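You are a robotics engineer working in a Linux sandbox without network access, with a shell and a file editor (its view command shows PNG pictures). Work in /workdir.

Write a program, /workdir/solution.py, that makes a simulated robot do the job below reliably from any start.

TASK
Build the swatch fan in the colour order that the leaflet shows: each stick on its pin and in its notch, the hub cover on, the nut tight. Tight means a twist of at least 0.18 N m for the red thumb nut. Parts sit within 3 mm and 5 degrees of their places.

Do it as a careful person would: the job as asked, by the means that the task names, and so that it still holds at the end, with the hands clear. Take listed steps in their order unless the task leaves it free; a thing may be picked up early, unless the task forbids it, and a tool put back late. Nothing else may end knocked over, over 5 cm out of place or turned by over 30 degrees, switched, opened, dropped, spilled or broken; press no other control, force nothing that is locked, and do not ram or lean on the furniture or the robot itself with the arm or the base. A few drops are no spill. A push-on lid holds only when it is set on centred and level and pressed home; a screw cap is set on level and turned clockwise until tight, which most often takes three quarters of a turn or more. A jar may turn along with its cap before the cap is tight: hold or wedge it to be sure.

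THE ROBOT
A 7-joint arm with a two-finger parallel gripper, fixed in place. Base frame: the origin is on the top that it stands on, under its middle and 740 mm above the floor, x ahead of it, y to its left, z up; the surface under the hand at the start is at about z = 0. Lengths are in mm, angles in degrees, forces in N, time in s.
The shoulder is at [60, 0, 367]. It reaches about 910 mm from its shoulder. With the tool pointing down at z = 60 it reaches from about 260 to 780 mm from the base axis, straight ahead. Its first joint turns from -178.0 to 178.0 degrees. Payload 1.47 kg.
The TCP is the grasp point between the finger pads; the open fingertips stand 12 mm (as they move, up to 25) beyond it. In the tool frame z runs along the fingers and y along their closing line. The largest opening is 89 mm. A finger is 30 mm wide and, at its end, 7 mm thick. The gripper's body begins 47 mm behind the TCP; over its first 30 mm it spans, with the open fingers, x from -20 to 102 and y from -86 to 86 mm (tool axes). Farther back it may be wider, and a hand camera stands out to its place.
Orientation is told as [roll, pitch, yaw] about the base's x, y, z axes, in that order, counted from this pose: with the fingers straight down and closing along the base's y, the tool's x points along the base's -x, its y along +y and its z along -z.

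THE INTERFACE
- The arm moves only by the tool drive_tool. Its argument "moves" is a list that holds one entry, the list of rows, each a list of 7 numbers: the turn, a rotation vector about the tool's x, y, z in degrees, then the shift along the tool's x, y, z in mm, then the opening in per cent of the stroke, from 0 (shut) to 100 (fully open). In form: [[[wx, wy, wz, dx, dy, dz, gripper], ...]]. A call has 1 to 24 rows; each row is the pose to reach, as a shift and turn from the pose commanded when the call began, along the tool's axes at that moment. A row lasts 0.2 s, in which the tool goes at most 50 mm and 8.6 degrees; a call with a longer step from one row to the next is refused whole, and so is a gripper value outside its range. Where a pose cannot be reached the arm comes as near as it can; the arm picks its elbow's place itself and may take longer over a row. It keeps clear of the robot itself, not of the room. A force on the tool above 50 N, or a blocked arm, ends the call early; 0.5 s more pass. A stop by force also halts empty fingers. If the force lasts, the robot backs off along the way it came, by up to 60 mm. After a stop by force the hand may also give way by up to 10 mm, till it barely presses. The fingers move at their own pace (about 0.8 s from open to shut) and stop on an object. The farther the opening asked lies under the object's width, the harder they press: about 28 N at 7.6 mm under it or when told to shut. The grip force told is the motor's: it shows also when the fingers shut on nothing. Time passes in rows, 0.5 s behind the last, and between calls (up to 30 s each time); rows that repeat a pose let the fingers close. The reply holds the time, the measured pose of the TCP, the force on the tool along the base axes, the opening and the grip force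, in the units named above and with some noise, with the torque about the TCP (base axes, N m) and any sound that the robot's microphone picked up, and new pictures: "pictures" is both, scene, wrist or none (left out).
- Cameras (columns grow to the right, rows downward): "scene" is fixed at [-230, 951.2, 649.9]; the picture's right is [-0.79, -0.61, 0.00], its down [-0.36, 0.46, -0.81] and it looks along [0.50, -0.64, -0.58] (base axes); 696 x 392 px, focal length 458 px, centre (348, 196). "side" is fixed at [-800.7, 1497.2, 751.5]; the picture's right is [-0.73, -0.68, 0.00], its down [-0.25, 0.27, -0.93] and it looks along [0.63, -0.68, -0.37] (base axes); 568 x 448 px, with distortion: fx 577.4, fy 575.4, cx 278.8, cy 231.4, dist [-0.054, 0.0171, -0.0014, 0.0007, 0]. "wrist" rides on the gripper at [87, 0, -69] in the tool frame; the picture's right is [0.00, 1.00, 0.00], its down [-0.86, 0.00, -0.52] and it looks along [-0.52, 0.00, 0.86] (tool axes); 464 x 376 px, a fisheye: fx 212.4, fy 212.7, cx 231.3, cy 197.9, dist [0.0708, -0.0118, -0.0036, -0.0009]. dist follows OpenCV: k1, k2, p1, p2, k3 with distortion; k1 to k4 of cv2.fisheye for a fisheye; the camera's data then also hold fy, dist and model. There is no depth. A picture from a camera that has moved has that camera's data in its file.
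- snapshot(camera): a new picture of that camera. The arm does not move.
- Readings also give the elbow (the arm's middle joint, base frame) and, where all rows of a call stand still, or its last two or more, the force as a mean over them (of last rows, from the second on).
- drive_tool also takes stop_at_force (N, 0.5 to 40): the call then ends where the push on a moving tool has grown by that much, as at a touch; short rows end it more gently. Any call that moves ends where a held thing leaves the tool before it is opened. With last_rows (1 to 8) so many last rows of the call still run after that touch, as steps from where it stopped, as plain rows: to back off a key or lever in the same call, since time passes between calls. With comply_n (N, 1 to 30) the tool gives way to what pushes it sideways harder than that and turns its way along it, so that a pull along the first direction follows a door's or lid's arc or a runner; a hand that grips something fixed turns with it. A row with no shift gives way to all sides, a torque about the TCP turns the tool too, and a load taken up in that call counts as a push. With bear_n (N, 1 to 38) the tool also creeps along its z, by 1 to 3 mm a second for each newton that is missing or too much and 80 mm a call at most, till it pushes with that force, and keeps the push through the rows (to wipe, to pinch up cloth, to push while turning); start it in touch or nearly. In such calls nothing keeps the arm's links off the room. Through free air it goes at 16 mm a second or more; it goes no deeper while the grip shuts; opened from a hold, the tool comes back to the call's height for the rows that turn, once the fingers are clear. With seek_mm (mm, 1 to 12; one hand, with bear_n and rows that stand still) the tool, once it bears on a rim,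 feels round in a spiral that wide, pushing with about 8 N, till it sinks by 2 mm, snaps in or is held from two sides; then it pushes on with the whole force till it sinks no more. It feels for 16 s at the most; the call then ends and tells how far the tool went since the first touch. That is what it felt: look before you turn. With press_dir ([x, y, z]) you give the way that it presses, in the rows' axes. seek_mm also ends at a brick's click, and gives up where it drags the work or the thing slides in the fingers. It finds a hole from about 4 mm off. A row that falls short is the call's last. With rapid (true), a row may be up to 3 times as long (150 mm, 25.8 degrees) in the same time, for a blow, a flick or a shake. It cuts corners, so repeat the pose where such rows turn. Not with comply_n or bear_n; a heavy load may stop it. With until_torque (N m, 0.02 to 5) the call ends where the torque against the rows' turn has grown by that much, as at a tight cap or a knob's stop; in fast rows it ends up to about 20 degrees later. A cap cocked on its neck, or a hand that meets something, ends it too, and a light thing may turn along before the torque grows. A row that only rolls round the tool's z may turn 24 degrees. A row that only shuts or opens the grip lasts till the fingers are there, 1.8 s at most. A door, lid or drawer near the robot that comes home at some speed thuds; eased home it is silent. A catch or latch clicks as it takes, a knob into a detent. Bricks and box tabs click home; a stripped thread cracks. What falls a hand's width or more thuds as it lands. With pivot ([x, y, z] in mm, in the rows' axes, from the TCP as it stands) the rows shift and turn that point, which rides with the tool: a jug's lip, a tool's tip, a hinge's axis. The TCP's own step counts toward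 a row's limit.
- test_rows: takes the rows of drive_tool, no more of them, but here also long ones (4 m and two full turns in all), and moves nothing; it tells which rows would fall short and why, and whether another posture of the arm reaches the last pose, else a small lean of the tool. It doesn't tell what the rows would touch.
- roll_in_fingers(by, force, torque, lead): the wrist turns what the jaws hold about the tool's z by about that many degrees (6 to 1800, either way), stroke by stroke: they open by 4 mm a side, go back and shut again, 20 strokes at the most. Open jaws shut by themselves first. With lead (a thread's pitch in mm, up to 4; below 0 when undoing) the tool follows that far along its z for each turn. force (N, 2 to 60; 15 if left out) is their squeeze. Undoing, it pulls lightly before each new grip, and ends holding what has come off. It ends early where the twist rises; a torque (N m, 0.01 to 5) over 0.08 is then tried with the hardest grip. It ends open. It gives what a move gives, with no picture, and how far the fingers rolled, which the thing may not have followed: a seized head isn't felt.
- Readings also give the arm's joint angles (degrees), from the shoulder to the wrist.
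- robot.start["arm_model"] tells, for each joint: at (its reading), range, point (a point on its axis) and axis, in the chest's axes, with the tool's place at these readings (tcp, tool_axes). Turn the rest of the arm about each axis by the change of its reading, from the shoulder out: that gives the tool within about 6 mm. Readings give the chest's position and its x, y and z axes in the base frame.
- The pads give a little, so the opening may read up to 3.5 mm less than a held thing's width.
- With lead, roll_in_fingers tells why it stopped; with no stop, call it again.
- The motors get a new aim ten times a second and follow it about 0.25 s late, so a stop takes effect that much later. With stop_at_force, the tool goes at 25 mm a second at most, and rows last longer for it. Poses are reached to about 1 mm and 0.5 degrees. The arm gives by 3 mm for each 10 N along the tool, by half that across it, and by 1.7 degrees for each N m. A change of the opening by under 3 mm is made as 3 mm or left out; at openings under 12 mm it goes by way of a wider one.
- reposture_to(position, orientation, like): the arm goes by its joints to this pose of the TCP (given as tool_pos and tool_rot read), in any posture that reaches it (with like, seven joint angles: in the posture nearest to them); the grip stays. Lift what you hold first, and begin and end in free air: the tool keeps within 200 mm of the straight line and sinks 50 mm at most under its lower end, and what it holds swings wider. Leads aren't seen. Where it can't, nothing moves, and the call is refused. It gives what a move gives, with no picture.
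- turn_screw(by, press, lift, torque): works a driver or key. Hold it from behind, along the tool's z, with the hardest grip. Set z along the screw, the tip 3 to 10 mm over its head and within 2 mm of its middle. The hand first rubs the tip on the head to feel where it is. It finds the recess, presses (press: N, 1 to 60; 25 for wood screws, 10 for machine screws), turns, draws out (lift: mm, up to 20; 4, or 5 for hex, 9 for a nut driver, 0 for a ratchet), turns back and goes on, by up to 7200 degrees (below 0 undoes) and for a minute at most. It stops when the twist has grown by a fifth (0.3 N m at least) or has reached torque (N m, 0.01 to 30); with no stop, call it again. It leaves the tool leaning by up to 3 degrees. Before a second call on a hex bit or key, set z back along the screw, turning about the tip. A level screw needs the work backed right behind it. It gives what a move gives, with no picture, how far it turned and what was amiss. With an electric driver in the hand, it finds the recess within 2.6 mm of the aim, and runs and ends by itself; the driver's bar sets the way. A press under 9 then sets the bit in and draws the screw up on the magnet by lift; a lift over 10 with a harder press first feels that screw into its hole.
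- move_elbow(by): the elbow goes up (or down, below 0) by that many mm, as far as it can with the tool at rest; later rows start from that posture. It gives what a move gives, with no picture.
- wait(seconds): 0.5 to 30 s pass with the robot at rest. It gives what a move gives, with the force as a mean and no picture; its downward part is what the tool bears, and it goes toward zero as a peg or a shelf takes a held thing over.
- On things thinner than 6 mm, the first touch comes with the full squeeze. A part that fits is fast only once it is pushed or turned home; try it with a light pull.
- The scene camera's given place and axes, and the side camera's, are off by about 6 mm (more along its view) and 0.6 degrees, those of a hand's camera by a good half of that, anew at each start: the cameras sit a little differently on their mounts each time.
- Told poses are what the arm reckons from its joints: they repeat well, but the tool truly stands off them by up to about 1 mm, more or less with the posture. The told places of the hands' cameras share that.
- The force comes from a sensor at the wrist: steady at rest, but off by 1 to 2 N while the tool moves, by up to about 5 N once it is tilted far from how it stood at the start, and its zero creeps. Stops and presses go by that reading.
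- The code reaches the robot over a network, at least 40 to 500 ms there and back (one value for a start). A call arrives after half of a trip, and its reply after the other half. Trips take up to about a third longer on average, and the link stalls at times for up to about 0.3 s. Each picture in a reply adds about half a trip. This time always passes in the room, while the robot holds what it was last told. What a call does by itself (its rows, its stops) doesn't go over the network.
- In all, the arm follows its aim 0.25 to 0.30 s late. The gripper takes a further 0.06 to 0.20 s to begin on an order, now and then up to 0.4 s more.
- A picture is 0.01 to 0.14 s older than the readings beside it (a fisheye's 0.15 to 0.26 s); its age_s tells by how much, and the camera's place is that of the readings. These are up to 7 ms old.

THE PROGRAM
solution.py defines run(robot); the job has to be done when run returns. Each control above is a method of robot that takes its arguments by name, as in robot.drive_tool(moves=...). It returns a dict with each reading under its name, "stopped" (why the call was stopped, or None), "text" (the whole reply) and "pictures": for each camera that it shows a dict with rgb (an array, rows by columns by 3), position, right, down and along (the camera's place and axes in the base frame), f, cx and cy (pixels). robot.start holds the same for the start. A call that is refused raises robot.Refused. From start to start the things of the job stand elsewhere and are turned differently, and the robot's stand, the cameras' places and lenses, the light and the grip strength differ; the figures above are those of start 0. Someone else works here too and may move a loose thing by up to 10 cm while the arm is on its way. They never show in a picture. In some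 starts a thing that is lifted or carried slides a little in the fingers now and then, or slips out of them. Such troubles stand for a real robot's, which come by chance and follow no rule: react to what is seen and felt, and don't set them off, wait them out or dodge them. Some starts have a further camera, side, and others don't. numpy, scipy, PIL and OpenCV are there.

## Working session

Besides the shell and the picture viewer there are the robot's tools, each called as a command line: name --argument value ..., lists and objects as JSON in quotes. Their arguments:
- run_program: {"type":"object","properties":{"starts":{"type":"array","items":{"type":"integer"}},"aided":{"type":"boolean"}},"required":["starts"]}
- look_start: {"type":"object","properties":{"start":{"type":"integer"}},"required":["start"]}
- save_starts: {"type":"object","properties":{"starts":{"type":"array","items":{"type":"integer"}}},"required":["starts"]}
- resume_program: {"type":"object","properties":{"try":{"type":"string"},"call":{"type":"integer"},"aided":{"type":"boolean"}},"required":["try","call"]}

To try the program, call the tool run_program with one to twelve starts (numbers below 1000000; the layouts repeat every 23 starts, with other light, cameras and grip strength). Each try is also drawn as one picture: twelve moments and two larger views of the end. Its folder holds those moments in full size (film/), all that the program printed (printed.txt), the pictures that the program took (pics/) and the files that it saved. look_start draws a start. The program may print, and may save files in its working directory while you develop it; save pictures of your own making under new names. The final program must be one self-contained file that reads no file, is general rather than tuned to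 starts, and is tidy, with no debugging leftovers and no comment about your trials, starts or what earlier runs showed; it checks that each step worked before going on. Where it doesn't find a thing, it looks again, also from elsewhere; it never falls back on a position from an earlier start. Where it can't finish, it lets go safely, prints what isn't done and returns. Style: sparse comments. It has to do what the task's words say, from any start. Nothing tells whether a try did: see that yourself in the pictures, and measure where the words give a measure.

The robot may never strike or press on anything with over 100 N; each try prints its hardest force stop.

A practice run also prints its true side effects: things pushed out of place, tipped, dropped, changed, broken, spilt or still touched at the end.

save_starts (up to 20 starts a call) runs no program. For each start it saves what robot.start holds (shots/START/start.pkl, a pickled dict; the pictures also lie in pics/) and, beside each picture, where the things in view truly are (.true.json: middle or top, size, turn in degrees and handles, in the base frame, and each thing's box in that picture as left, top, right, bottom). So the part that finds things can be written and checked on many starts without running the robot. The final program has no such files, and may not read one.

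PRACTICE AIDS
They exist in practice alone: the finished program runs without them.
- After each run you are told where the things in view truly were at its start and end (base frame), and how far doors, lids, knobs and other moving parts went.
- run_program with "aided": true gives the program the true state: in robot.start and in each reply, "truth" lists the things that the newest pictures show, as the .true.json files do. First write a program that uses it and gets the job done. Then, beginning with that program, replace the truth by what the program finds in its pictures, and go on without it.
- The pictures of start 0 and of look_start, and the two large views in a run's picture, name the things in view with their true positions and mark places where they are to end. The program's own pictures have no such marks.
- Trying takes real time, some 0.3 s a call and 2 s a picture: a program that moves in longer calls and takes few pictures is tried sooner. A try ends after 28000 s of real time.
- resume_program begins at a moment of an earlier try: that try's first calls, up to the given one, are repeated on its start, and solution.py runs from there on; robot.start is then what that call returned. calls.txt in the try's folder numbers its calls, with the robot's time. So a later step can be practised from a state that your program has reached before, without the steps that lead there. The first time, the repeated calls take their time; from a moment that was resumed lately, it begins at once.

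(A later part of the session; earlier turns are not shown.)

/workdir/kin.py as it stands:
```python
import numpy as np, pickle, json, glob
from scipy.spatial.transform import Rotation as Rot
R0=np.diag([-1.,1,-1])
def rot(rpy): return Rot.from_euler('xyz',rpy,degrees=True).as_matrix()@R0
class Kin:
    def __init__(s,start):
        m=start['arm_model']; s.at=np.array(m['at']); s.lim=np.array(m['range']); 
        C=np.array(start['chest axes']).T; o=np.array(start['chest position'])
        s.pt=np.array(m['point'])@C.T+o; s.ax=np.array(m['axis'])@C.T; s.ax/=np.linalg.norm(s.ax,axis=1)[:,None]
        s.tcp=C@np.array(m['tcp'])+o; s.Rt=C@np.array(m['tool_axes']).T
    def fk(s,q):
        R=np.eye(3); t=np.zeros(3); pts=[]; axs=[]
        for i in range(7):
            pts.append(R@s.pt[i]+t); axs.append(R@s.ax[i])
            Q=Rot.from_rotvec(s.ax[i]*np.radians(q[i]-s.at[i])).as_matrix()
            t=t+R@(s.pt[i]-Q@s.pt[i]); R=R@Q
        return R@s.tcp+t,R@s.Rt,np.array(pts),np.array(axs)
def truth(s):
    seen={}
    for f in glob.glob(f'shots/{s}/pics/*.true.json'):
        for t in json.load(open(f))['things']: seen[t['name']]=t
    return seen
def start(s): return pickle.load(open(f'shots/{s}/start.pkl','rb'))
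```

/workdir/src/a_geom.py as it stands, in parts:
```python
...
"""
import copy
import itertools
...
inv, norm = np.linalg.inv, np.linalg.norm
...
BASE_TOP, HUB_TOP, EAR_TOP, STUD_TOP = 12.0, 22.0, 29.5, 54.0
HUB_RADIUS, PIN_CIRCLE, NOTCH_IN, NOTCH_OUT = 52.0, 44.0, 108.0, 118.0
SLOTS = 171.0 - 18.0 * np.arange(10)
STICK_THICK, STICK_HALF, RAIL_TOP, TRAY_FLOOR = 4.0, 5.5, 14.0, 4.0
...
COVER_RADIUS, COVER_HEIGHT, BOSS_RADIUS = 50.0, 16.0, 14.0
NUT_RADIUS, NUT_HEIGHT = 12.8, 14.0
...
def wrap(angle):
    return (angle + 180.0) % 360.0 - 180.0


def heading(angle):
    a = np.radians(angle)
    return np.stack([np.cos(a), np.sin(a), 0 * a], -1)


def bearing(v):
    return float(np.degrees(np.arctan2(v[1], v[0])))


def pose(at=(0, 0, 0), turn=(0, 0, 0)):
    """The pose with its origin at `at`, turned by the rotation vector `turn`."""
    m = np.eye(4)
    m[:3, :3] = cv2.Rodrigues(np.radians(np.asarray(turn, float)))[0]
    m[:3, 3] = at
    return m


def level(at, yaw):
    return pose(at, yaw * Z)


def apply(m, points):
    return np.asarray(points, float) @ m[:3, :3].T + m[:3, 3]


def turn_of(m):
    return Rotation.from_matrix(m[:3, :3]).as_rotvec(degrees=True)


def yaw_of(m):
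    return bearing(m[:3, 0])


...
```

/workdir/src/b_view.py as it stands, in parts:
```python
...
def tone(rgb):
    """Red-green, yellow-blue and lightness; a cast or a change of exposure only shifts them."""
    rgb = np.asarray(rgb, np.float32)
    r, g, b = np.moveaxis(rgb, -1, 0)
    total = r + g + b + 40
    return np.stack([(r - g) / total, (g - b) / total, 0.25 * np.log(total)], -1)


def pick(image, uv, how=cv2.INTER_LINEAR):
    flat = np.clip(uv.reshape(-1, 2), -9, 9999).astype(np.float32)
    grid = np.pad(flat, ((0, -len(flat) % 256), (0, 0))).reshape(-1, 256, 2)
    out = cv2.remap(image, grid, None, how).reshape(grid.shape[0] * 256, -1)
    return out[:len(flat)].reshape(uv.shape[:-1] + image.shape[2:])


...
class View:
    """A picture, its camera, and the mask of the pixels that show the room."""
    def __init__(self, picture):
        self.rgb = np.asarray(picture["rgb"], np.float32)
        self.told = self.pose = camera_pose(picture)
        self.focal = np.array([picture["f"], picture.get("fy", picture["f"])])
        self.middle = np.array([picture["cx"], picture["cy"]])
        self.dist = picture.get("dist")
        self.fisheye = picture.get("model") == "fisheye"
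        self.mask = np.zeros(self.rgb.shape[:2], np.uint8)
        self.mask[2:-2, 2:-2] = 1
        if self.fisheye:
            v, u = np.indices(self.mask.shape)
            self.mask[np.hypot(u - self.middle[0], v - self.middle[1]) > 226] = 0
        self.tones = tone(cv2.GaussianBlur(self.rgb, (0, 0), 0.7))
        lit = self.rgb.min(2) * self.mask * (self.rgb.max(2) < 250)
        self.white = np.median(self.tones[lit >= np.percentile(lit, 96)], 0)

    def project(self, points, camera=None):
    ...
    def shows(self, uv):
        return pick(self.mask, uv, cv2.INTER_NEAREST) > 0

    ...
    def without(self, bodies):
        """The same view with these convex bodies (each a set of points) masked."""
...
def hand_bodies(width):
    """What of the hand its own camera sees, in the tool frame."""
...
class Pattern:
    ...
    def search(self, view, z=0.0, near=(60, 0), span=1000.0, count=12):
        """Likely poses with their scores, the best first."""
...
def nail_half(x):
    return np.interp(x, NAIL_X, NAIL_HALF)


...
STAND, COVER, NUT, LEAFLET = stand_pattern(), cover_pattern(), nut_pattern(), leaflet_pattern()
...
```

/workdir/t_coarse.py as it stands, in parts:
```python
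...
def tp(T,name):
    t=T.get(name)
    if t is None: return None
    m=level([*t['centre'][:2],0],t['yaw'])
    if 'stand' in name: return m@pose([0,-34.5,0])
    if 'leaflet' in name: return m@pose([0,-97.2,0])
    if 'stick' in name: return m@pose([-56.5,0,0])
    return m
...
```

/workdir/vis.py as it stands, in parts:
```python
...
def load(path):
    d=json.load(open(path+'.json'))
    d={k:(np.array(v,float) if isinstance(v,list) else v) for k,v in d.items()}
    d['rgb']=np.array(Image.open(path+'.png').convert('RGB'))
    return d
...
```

View /workdir/m0.png

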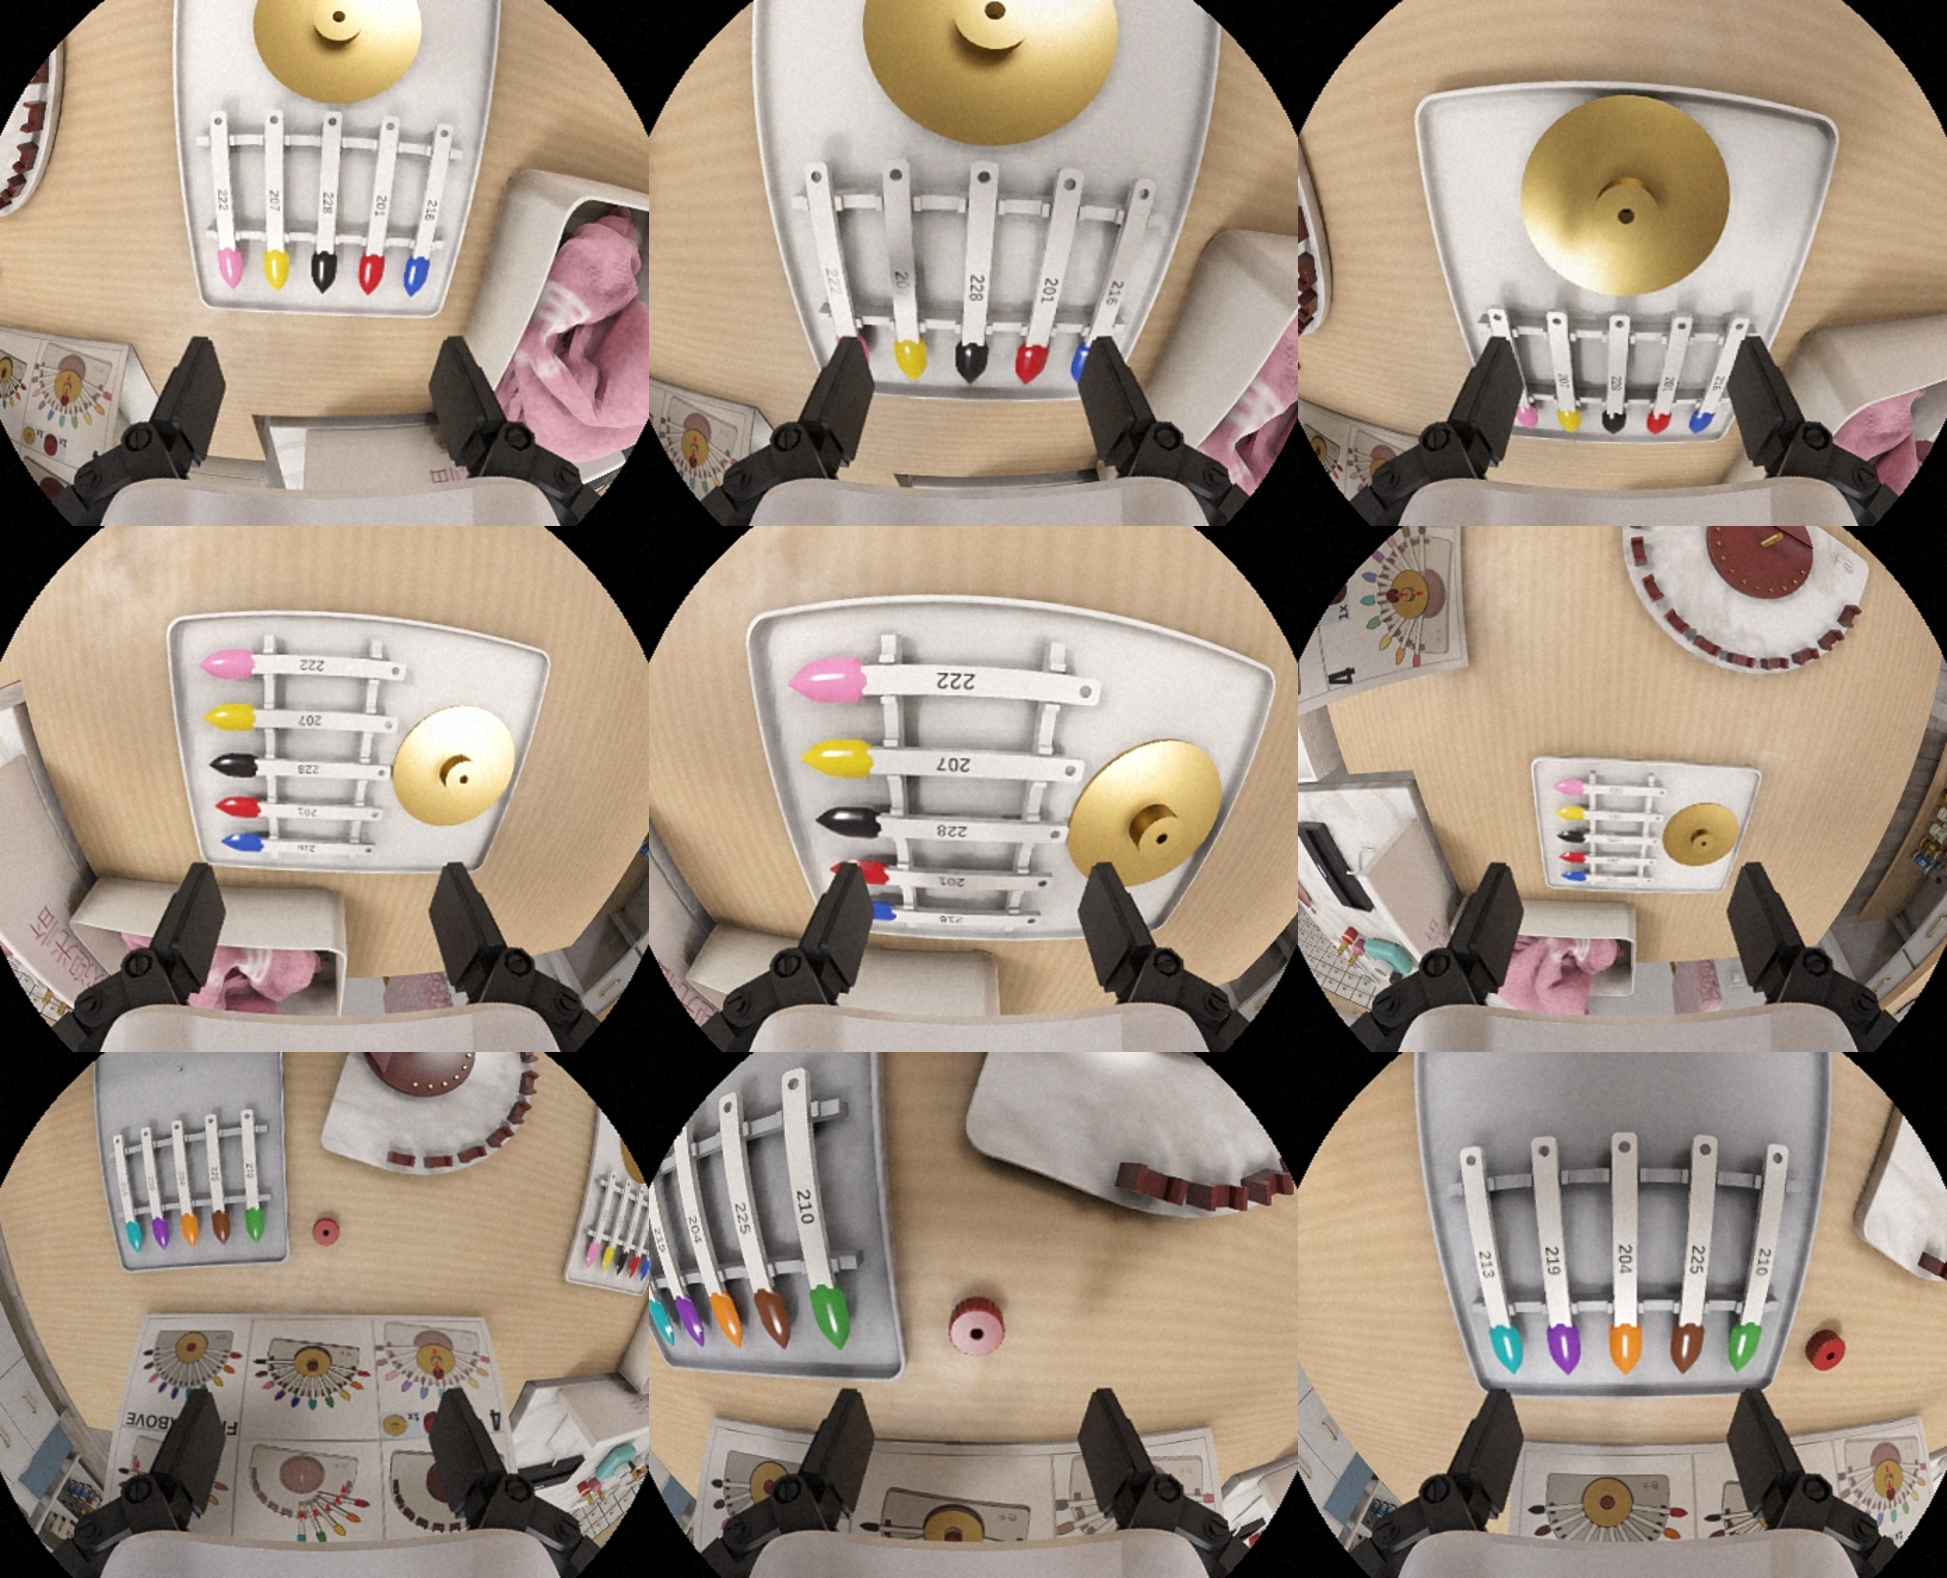

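View /workdir/m1.png

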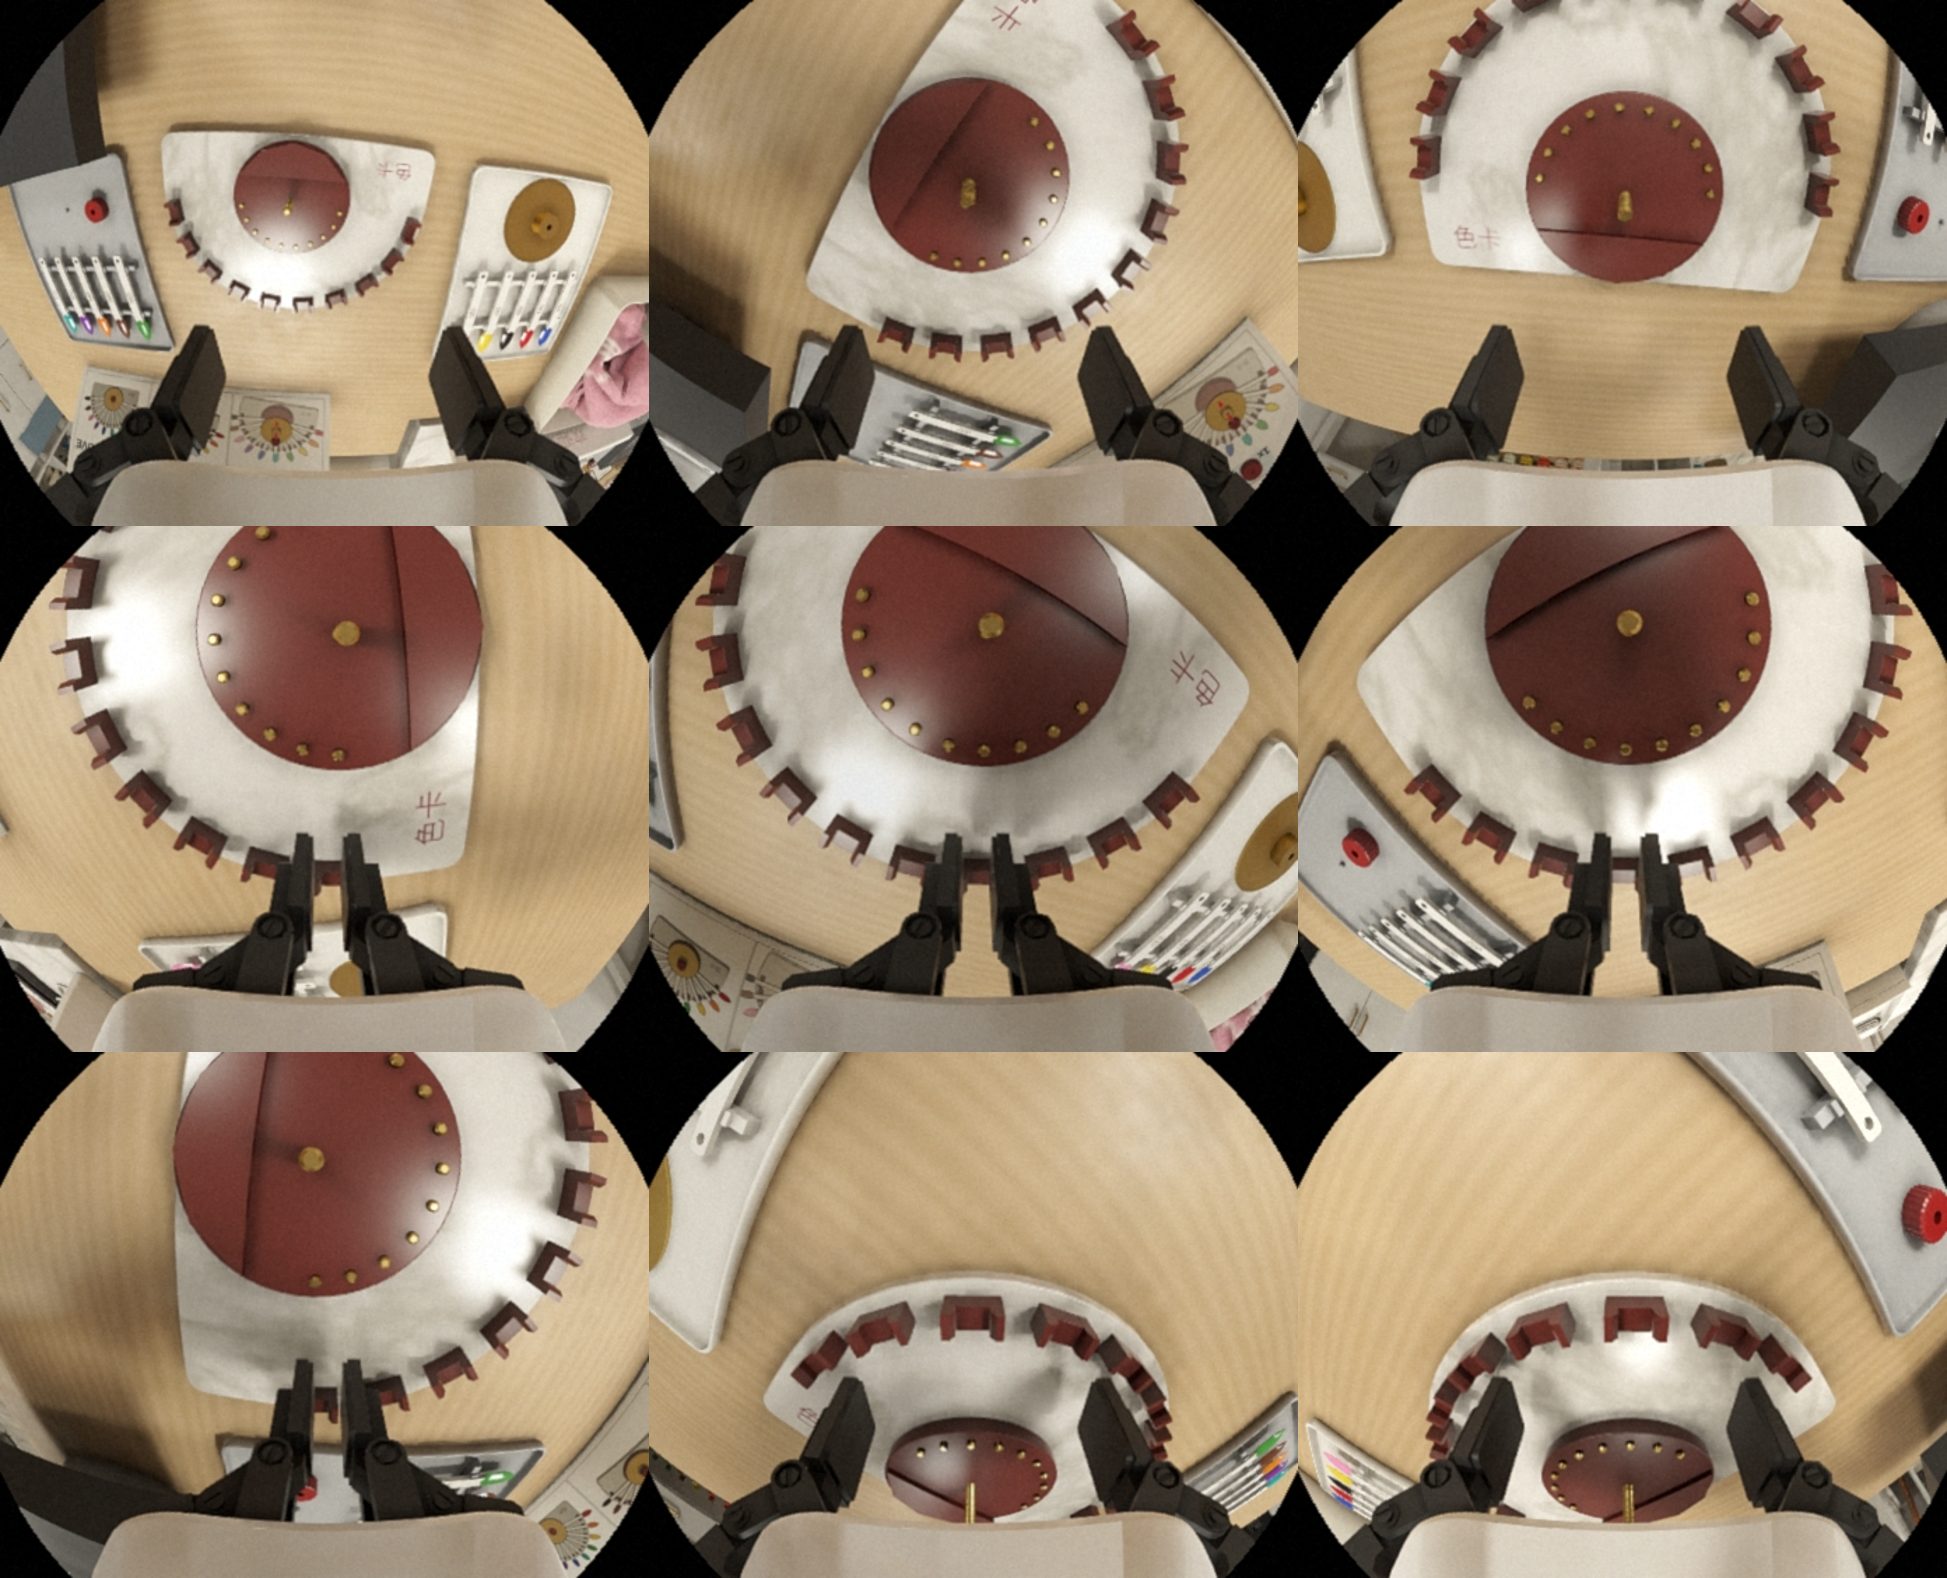

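```bash
cd /workdir; python ba0.py; cat > reach_tab.py <<'E'
from t_coarse import *
for s in range(23):
    T={}
    for r in (s,s+23,s+46): T.update(truth(r))
    o='%2d '%s
    for n in ('blue','red','teal','green','pink'):
        m=tp(T,n+' swatch stick')
        if m is None: o+=' ---------'; continue
        g=apply(m,(44.5,0,0))-(60,0,0); o+=' %s%4d/%4d'%(n[0],norm(g[:2]),wrap(yaw_of(m)-bearing(g)))
    for n in ('swatch stand','hub cover','red thumb nut','swatch fan leaflet'):
        m=tp(T,n)
        if m is None: o+=' | ---'; continue
        g=m[:3,3]-(60,0,0); o+=' |%4d az%4d'%(norm(g[:2]),bearing(g))+(' y%4d'%yaw_of(m) if 'swatch' in n else '')
    print(o)
E
python reach_tab.py
```

```text
pose [195.79 354.25 -95.08] he [-1.39  1.52 -1.93  0.31 -0.01 -0.57]
{'zb': 11.02, 'zh': 20.84, 'rh': 51.59, 'rb': 123.54, 'back': 55.0, 'ri': 107.53, 'ro': 117.6, 'hw': 11.06, 'ze': 28.32, 'rp': 43.89, 'zp': 23.76, 'zs': 54.0, 'bias': 0.3}
[[ 0.08  0.53  0.54  0.31  0.09 -0.08 -0.19 -0.53 -1.08  0.8  -0.58  0.11]
 [ 0.5   0.31  0.38  0.17  0.33  0.35  0.22 -0.94 -0.76 -0.39 -0.   -0.16]
 [ 0.05  0.05  0.23  0.35 -0.13 -0.06  0.23 -0.34  0.18  0.23 -0.15 -0.62]]
[(0, 409, -0.01, 0.13), (1, 48, 0.11, 0.12), (2, 185, 0.02, 0.1), (3, 122, 0.0, 0.1), (4, 340, -0.01, 0.11), (5, 133, -0.01, 0.1), (6, 167, -0.0, 0.11), (7, 202, 0.02, 0.12), (8, 45, 0.06, 0.17), (9, 18, 0.16, 0.16), (10, 190, -0.01, 0.11)]
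pose [175.91 300.34 -17.01] he [-0.6  -2.06  0.06  0.37 -0.22  0.21]
{'zb': 12.13, 'zh': 22.01, 'rh': 51.35, 'rb': 122.77, 'back': 54.5, 'ri': 106.94, 'ro': 116.95, 'hw': 11.01, 'ze': 29.21, 'rp': 43.72, 'zp': 24.46, 'zs': 54.0, 'bias': 0.24}
[[-0.26  0.13 -0.09  0.33 -0.53 -0.03  0.74 -0.09 -0.17 -0.04]
 [-0.03  0.3  -0.15  0.21 -0.42 -0.02 -0.25  0.15  0.16  0.04]
 [-0.24  0.2  -0.1  -0.34  0.31  0.09 -0.35  0.24  0.1   0.07]]
[(0, 335, -0.04, 0.17), (1, 54, 0.46, 0.46), (2, 181, 0.0, 0.13), (3, 136, -0.03, 0.13), (4, 393, 0.01, 0.1), (5, 190, -0.0, 0.1), (6, 188, -0.02, 0.12), (7, 247, -0.0, 0.13), (10, 184, -0.03, 0.14)]
 0  b 732/ -72 r 700/ -72 t 235/  -2 g 277/ -31 p 603/ -69 | 321 az  68 y -17 | 641 az  77 | 370 az  36 | 442 az  27 y -91
 1  b 720/ -70 r 688/ -69 t 259/   0 g 293/ -27 p 594/ -65 | 419 az  68 y-176 | 623 az  76 | 331 az  38 | 469 az  26 y -90
 2  b 248/  19 r 262/  26 t 748/  71 g 619/  67 p 321/  43 | 466 az -19 y  51 | 198 az   8 | 694 az -29 | 681 az  -5 y -49
 3  b 757/ -64 r 726/ -63 t 301/  -7 g 347/ -30 p 636/ -59 | 431 az -29 y  70 | 652 az -19 | 250 az -64 | 512 az -57 y 179
 4  b 771/ -74 r 738/ -73 t 268/  -4 g 312/ -30 p 641/ -71 | 399 az  57 y   1 | 681 az  78 | 191 az  17 | 427 az  25 y -91
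 5  b 775/ -72 r 743/ -71 t 272/ -18 g 341/ -40 p 647/ -69 | 429 az  60 y  25 | 684 az  77 | 255 az  43 | ---
 6  b 736/ -77 r 703/ -76 t 263/   0 g 295/ -26 p 604/ -73 | 376 az  21 y-139 | 651 az  31 | 184 az -11 | 488 az -14 y-136
 7  b 769/ -69 r 737/ -68 t 216/ -24 g 298/ -48 p 644/ -65 | 468 az  22 y 147 | 673 az  34 | 220 az  22 | 475 az  -9 y-137
 8  b 724/ -71 r 691/ -70 t 257/   0 g 291/ -27 p 596/ -67 | 356 az  70 y  11 | 631 az  75 | 203 az  39 | ---
 9  b 740/ -75 r 707/ -74 t 285/  11 g 291/ -15 p 610/ -71 | 354 az  19 y -40 | 653 az  30 | 174 az -28 | ---
10  b 724/ -63 r 695/ -62 t 261/  -4 g 304/ -30 p 607/ -57 | 416 az  61 y-159 | 619 az  76 | 154 az  13 | ---
11  b 739/ -65 r 708/ -64 t 314/   0 g 342/ -23 p 617/ -60 | 443 az -39 y 178 | 638 az -18 | 205 az -87 | 487 az -68 y 173
12  b 738/ -66 r 707/ -65 t 240/ -13 g 303/ -39 p 617/ -61 | 381 az  69 y -85 | 638 az  75 | 228 az  38 | ---
13  b 710/ -62 r 681/ -61 t 334/  24 g 302/   0 p 593/ -56 | 350 az -44 y -94 | 604 az -20 | 237 az-103 | 502 az -64 y-179
14  b 773/ -77 r 740/ -77 t 229/ -15 g 296/ -41 p 640/ -75 | 351 az  30 y -55 | 689 az  35 | 234 az  11 | 390 az -16 y-137
15  b 739/ -68 r 707/ -67 t 239/  -5 g 285/ -33 p 614/ -63 | 379 az  68 y -95 | 641 az  76 | 194 az  45 | 449 az  24 y -93
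16  b 774/ -64 r 744/ -62 t 273/ -15 g 335/ -38 p 654/ -58 | 419 az  71 y -86 | 671 az  77 | 175 az  34 | 469 az  31 y -88
17  b 685/ -71 r 653/ -70 t 248/  -5 g 294/ -32 p 557/ -67 | 411 az  11 y 142 | 594 az  30 | 163 az -46 | 467 az -18 y-141
18  b 729/ -71 r 696/ -70 t 267/  -7 g 316/ -33 p 600/ -67 | 372 az  69 y -84 | 635 az  75 | 228 az  33 | 449 az  27 y -91
19  b 777/ -72 r 745/ -71 t 255/ -17 g 323/ -41 p 649/ -68 | 391 az  70 y  24 | 685 az  78 | 278 az  53 | 475 az  35 y -91
20  b 726/ -67 r 695/ -66 t 237/  -2 g 276/ -31 p 603/ -62 | 383 az  70 y -92 | 626 az  75 | 370 az  34 | 459 az  33 y -92
21  b 779/ -76 r 746/ -76 t 260/ -15 g 323/ -39 p 646/ -74 | 426 az  73 y -97 | 693 az  78 | 261 az  51 | 500 az  35 y -85
22  b 779/ -72 r 747/ -71 t 278/  -8 g 327/ -32 p 651/ -68 | 434 az  71 y -97 | 687 az  77 | 266 az  47 | ---
```

```bash
cd /workdir; cat > src/c_edges.py <<'E'
# ---------------------------------------------------------------- measuring things by their edges

BRIGHTER, DARKER, ANY = np.ones(3) / 3 ** 0.5, -np.ones(3) / 3 ** 0.5, np.zeros(3)
HIDDEN = np.nan


def wall(path, foot, change, place=np.eye(4)):
    """Pieces of a wall's top edge, with the thing to the left of the path.

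    Where the wall faces the camera, its foot is the outline instead. `change` is the way that
    the colour goes from the thing outward.
    """
    path = apply(place, path)
    along = np.diff(path, axis=0)
    along /= norm(along, axis=1, keepdims=True)
    return [((a + b) / 2, t, np.cross(t, Z), (a[2] + b[2]) / 2 - foot, change)
            for a, b, t in zip(path, path[1:], along)]


def arc(radius, z, count, first=0.0, last=360.0):
    return radius * heading(np.linspace(first, last, count + 1)) + z * Z


def line(a, b, count):
    return np.linspace(a, b, count + 1, dtype=float)


class Outline:
    def __init__(self, pieces):
        self.tops, self.along, self.outward, self.depths, self.change = map(np.array, zip(*pieces))

    def measure(self, view, camera, place, reach):
        """The pieces in sight, and for each the edge found near it: point, normal, whether there is one."""
        eye = apply(inv(place), camera[:3, 3])
        facing = ((eye - self.tops) * self.outward).sum(1) > 0
        points = self.tops - np.where(facing, self.depths, 0)[:, None] * Z
        usable = np.flatnonzero(np.isfinite(points[:, 2]))
        uv, ahead, outside = (view.project(apply(place, (points + 0.3 * d)[usable]), camera)
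                              for d in (0, self.along, self.outward))
        tangent = (ahead - uv) / (norm(ahead - uv, axis=1, keepdims=True) + 1e-9)
        normal = tangent[:, ::-1] * [-1, 1]
        normal *= np.where(((outside - uv) * normal).sum(1) < 0, -1, 1)[:, None]
        shown = view.shows(uv + 2 * normal) & view.shows(uv - 2 * normal)
        usable, uv, tangent, normal = usable[shown], uv[shown], tangent[shown], normal[shown]
        if not len(usable):
            return points[usable], uv, normal, np.zeros(0, bool)
        steps = np.arange(-reach - 2, reach + 2.1, 0.25)
        scan = uv[:, None] + steps[:, None] * normal[:, None]
        profile = sum(pick(view.light, scan + s * tangent[:, None], cv2.INTER_CUBIC) for s in (-1, 0, 1)) / 3
        slope = 4 * gaussian_filter1d(profile, 2.5, axis=1, order=1)
        change = self.change[usable]
        strength = np.where(change.any(1)[:, None], (slope * change[:, None]).sum(2), norm(slope, axis=2))
        before, peak, after = strength[:, 7:-9], strength[:, 8:-8], strength[:, 9:-7]
        least = 0.02 * norm(profile, axis=2).max(1, keepdims=True) + 1.5
        worth = peak * ((peak > before) & (peak >= after) & (peak > least) & view.shows(scan[:, 8:-8]))
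        best = np.arange(len(uv)), (worth * np.exp(-(steps[8:-8] / reach) ** 2)).argmax(1)
        a, b, c = before[best], peak[best], after[best]
        offset = steps[8:-8][best[1]] + 0.25 * np.clip((a - c) / (2 * (a - 2 * b + c) - 1e-9), -1, 1)
        return points[usable], uv + offset[:, None] * normal, normal, worth[best] > 0

    def fit(self, views, place, spread, reaches=(6, 4, 3, 2, 2), mount=(0,) * 6):
        """The pose that best lays the outline on the pictures, within `spread` of `place`.

        Also gives the share of the outline that was found there, and the camera's shift on its
        mount, if `mount` leaves that free.
        """
        scale = np.r_[spread, mount, np.full(3 * len(views), 0.4 if len(views) > 1 else 0)]
        free = np.eye(len(scale))[scale > 0]

        def state(x):
            d = (x @ free) * scale
            shift = pose(d[6:9], d[9:12])
            cameras = [pose(e) @ v.pose @ shift for v, e in zip(views, d[12:].reshape(-1, 3))]
            return place @ pose(d[:3], d[3:6]), shift, cameras

        def misses(x):
            thing, _, cameras = state(x)
            return np.concatenate([((v.project(apply(thing, p), c) - uv) * n).sum(1)
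                                   for v, c, (p, uv, n, _) in zip(views, cameras, edges)])

        x = np.zeros(len(free))
        for reach in reaches:
            thing, _, cameras = state(x)
            edges = [self.measure(v, c, thing, reach) for v, c in zip(views, cameras)]
            found = np.concatenate([e[3] for e in edges])
            miss = misses(x)
            slopes = np.array([(misses(x + 0.01 * e) - miss) / 0.01 for e in np.eye(len(x))])
            step = 0 * x
            for tolerance in reach * np.array([1, 0.6, 0.4, 0.25, 0.2, 0.2]):
                weighted = slopes * found * 3 / (1 + ((miss + step @ slopes) / tolerance) ** 2)
                step = -np.linalg.solve(weighted @ slopes.T + np.eye(len(x)), weighted @ miss + x)
            x = x + step
        thing, shift, _ = state(x)
        agreeing = (found & (abs(misses(x)) < 0.8)).sum()
        return Fit(thing, agreeing / max(len(found), len(self.tops) / 5), shift)


def stand_outline():
    bluer = np.array([0.0, 0.0, -1.0])
    pieces = wall(arc(51.8, HUB_TOP, 48, -20, 200), BASE_TOP, BRIGHTER)
    pieces += wall(arc(51.8, HUB_TOP + STICK_THICK, 12, 212, 250), BASE_TOP, BRIGHTER)
    pieces += wall(arc(51.8, HUB_TOP + STICK_THICK, 12, 290, 328), BASE_TOP, BRIGHTER)
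    for a, b in (((-110, -55.2), (-40, -55.2)), ((40, -55.2), (110, -55.2)),
                 ((124, -44), (124, 0)), ((-124, 0), (-124, -44))):
        pieces += wall(line((*a, BASE_TOP), (*b, BASE_TOP), 10), HIDDEN, bluer)
    for angle in SLOTS:
        place = level((0, 0, 0), angle)
        pieces += wall(line((NOTCH_IN, 5, HUB_TOP), (NOTCH_IN, -5, HUB_TOP), 3), BASE_TOP, BRIGHTER, place)
        pieces += wall(line((NOTCH_OUT, -4, HUB_TOP), (NOTCH_OUT, 4, HUB_TOP), 2), BASE_TOP, BRIGHTER, place)
        for side in (-1, 1):
            ear = line((113 + 4 * side, 11.1 * side, EAR_TOP), (113 - 4 * side, 11.1 * side, EAR_TOP), 3)
            pieces += wall(ear, BASE_TOP, BRIGHTER, place)
            pieces += [(apply(place, (NOTCH_IN, 11.1 * side, z)), Z, side * place[:3, 1], HIDDEN, BRIGHTER)
                       for z in (16, 20, 24)]
    return Outline(pieces)


def stick_outline():
    top = STICK_THICK
    pieces = wall(arc(2.4, top, 12)[::-1], top, DARKER)
    pieces += wall(line((-6, 3.6, top), (-6, -3.6, top), 4), top, DARKER)
    for side in (-1, 1):
        for first, last, count in ((-3, 7, 5), (17, 68, 17)):
            pieces += wall(line((first, side * STICK_HALF, top), (last, side * STICK_HALF, top), count)[::-side],
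                           top, DARKER)
        xs = np.arange(85.0, 119.1, 2.0)
        pieces += wall(np.c_[xs, side * nail_half(xs), 0 * xs + 3][::-side], 2, ANY)
    return Outline(pieces)


def cover_outline():
    return Outline(wall(arc(COVER_RADIUS, 3, 60), 3, ANY)
                   + wall(arc(BOSS_RADIUS, COVER_HEIGHT, 20), COVER_HEIGHT, ANY)
                   + wall(arc(3.5, COVER_HEIGHT, 10)[::-1], COVER_HEIGHT, DARKER))


def nut_outline():
    return Outline(wall(arc(NUT_RADIUS, NUT_HEIGHT, 30), 0, ANY)
                   + wall(arc(3.0, NUT_HEIGHT, 10)[::-1], NUT_HEIGHT, DARKER))


Fit = collections.namedtuple("Fit", "place share shift")
STAND_EDGES, STICK_EDGES = stand_outline(), stick_outline()
COVER_EDGES, NUT_EDGES = cover_outline(), nut_outline()
E
sed -i 's/^import copy$/import collections\nimport copy/' src/a_geom.py
python - <<'E'
import re
p='/workdir/src/b_view.py'; s=open(p).read()
s=s.replace("        self.tones = tone(cv2","        self.light = 255 * (self.rgb / 255) ** GAMMA\n        self.tones = tone(cv2")
open(p,'w').write(s)
E
cat > dev.py <<'E'
import sys,time,pickle,json,glob,os
GAMMA=float(os.environ.get('GAMMA',2.2))
exec(''.join(open('/workdir/src/'+f).read() for f in ('a_geom.py','b_view.py','c_edges.py')))
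from kin import start,truth
import vis
np.set_printoptions(precision=2,suppress=True,linewidth=170)
def tp(T,name):
    t=T.get(name)
    if t is None: return None
    m=level([*t['centre'][:2],0],t['yaw'])
    if 'stand' in name: return m@pose([0,-34.5,0])
    if 'leaflet' in name: return m@pose([0,-97.2,0])
    if 'stick' in name: return m@pose([-56.5,0,0])
    return m
CAM=np.eye(4); CAM[:3,:3]=Rotation.from_matrix(np.array([[0,1,0],[-.857,0,-.515],[-.515,0,.857]]).T).as_matrix(); CAM[:3,3]=(87,0,-69)
def lv(f,width=88.8,mount=np.eye(4)):
    v=View(vis.load(f[:-4] if f.endswith('.png') else f))
    if v.fisheye:
        v.pose=v.told@mount; v.tool=v.told@inv(CAM)
        v=v.without([apply(v.tool,b) for b in hand_bodies(width)])
    return v
def six(m): return np.r_[m[:3,3],turn_of(m)]
def overlay(v,items,scale=3,crop=None,mask=True):
    im=v.rgb.copy()
    if mask: im[v.mask==0]=im[v.mask==0]*0.7+np.array([0,0,60])
    im=cv2.resize(im.clip(0,255).astype(np.uint8),None,fx=scale,fy=scale,interpolation=cv2.INTER_CUBIC)
    P=lambda uv:tuple(int(round(((c+.5)*scale-.5)*8)) for c in uv)
    for o,place in items:
        p,uv,n,ok=o.measure(v,v.pose,place,2)
        for a,b,k in zip(v.project(apply(place,p)),uv,ok):
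            if k: cv2.line(im,P(a),P(b),(255,0,255),1,cv2.LINE_AA,3)
            cv2.circle(im,P(a),9,(0,255,0) if k else (255,0,0),-1,cv2.LINE_AA,3)
    if crop is not None:
        c,w,h=crop; u,vv=(v.project(np.array(c,float))*scale).astype(int); w*=scale;h*=scale
        im=np.pad(im,((h,h),(w,w),(0,0)))[max(0,vv+h-h//2):vv+h+h//2,max(0,u+w-w//2):u+w+w//2]
    return im
def sheet(ims,cols,name='/workdir/m0.png'):
    h=max(i.shape[0] for i in ims); w=max(i.shape[1] for i in ims)
    W=np.zeros((h*((len(ims)+cols-1)//cols),w*cols,3),np.uint8)
    for k,i in enumerate(ims): W[k//cols*h:k//cols*h+i.shape[0],k%cols*w:k%cols*w+i.shape[1]]=i
    cv2.imwrite(name,W[...,::-1])
E
cat > t_fit.py <<'E'
from dev import *
F=sorted(glob.glob('runs/008_start15/pics/*_wrist.png'))[1:]
V=[lv(f,w) for f,w in zip(F,[88.8]*6+[16]*4+[88.8]*2)]
for v in V:
    s,p=STAND.search(v,0,(200,350),130)[0]; print('%.2f'%s,six(p)[[0,1,5]],end='; ')
s,p=STAND.search(V[0],0,(200,350),130)[0]
t=time.time()
r=STAND_EDGES.fit(V[:6],p,(10,10,.7,.15,.15,5),(8,6,4,3,2,2),(4,4,4,.5,.5,.5)); print('\n',time.time()-t,six(r.place),r.share,six(r.shift))
for v in V:
    v.pose=v.told@r.shift
    t=time.time(); q=STAND_EDGES.fit([v],r.place,(3,3,1.5,.2,.2,2)); 
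    p,uv,n,ok=STAND_EDGES.measure(v,v.pose,q.place,2); m=((v.project(apply(q.place,p))-uv)*n).sum(1)[ok]
    print(six(inv(r.place)@q.place),'%.2f'%q.share,len(ok),'bias %.2f mad %.2f'%(np.median(m),np.median(abs(m))),'%.3f'%(time.time()-t)); v.q=q
sheet([overlay(V[i],[(STAND_EDGES,V[i].q.place)],2) for i in (0,2,7,9)],2)
E
GAMMA=1 python t_fit.py; python t_fit.py
```

```text
0.56 [174.69 352.29 147.38]; 0.82 [193.44 357.24 -95.48]; 0.83 [193.96 355.16 -95.62]; 0.91 [188.23 351.77 -93.14]; 0.93 [194.74 352.03 -96.89]; 0.90 [193.44 352.03 -95.06]; 0.73 [192.4 354.9 -42. ]; 0.81 [196.04 357.76 -95.3 ]; 0.86 [196.56 358.02 -96.05]; 0.66 [ 187.19  354.38 -146.63]; 0.60 [ 195.26  358.28 -134.95]; 0.74 [195.   353.33 -97.45]; 
 0.20264577865600586 [176.6  348.61  -0.23   0.12   0.01 147.79] 0.14275309541150766 [-1.97  2.94 -7.13  0.19 -0.17  0.16]
[-0.9  -1.86 -1.    0.04 -0.06 -1.05] 0.15 255 bias 0.22 mad 0.59 0.022
[-1.79  0.47 -2.01  0.03 -0.03 -0.2 ] 0.19 187 bias 0.08 mad 0.38 0.018
[-0.86  1.74 -1.21 -0.07  0.    0.37] 0.17 232 bias -0.01 mad 0.54 0.021
[-1.56  0.04 -1.55  0.06 -0.02 -0.88] 0.13 247 bias 0.09 mad 0.57 0.023
[-1.8   0.82 -2.47  0.04 -0.03 -0.81] 0.10 240 bias -0.02 mad 0.62 0.023
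[-0.35 -0.18 -0.22 -0.02 -0.04 -0.06] 0.07 215 bias 0.10 mad 0.48 0.026
[-0.42  0.4  -0.21  0.    0.05  0.69] 0.07 96 bias -0.38 mad 0.89 0.017
[-0.62  1.14  0.48  0.06 -0.08  0.66] 0.18 99 bias 0.21 mad 0.75 0.016
[-2.28 -4.84  1.08  0.    0.05 -1.94] 0.23 124 bias 0.01 mad 0.43 0.017
[-3.37  0.77 -3.19  0.03 -0.16 -0.44] 0.11 186 bias 0.12 mad 0.69 0.020
[-1.65 -2.58 -1.17  0.08 -0.    3.29] 0.24 136 bias 0.00 mad 0.77 0.017
[-5.13 -4.58  2.95  0.07  0.03 -2.29] 0.19 164 bias 0.05 mad 0.79 0.019
0.56 [174.69 352.29 147.38]; 0.82 [193.44 357.24 -95.48]; 0.83 [193.96 355.16 -95.62]; 0.91 [188.23 351.77 -93.14]; 0.93 [194.74 352.03 -96.89]; 0.90 [193.44 352.03 -95.06]; 0.73 [192.4 354.9 -42. ]; 0.81 [196.04 357.76 -95.3 ]; 0.86 [196.56 358.02 -96.05]; 0.66 [ 187.19  354.38 -146.63]; 0.60 [ 195.26  358.28 -134.95]; 0.74 [195.   353.33 -97.45]; 
 0.18725037574768066 [175.33 351.98  -0.09   0.12   0.08 148.62] 0.17416974169741697 [-0.3   1.35 -2.37  0.19 -0.27 -0.42]
[-0.41  0.44 -0.55  0.06 -0.01 -0.05] 0.22 258 bias 0.10 mad 0.71 0.023
[-0.04  0.43 -1.02 -0.04  0.01  0.1 ] 0.26 185 bias 0.07 mad 0.77 0.019
[-2.02 -0.03 -1.39  0.01  0.09 -0.12] 0.23 229 bias -0.05 mad 0.57 0.020
[-2.05  1.16 -2.8   0.06  0.11 -0.01] 0.18 247 bias 0.44 mad 0.80 0.019
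[ 0.31  1.08  0.74 -0.06 -0.08  0.67] 0.16 234 bias -0.17 mad 0.76 0.019
[-0.82  0.42 -2.59  0.09  0.01 -0.17] 0.15 210 bias 0.12 mad 0.50 0.018
[ 1.53  1.3   2.    0.03 -0.14  2.95] 0.14 92 bias -0.02 mad 0.64 0.012
[ 0.4   0.85  0.23  0.01 -0.13  0.19] 0.21 94 bias 0.07 mad 0.47 0.012
[ 0.06 -1.67  0.18  0.09 -0.01  1.02] 0.29 117 bias 0.17 mad 0.31 0.013
[-1.85 -0.15 -2.26  0.19 -0.07 -0.83] 0.15 179 bias 0.00 mad 1.16 0.019
[-6.85  0.24 -5.23 -0.04 -0.04  3.3 ] 0.26 136 bias 0.03 mad 0.73 0.016
[ 1.98  0.24 -2.44 -0.02  0.    0.26] 0.17 158 bias -0.02 mad 0.87 0.018
```

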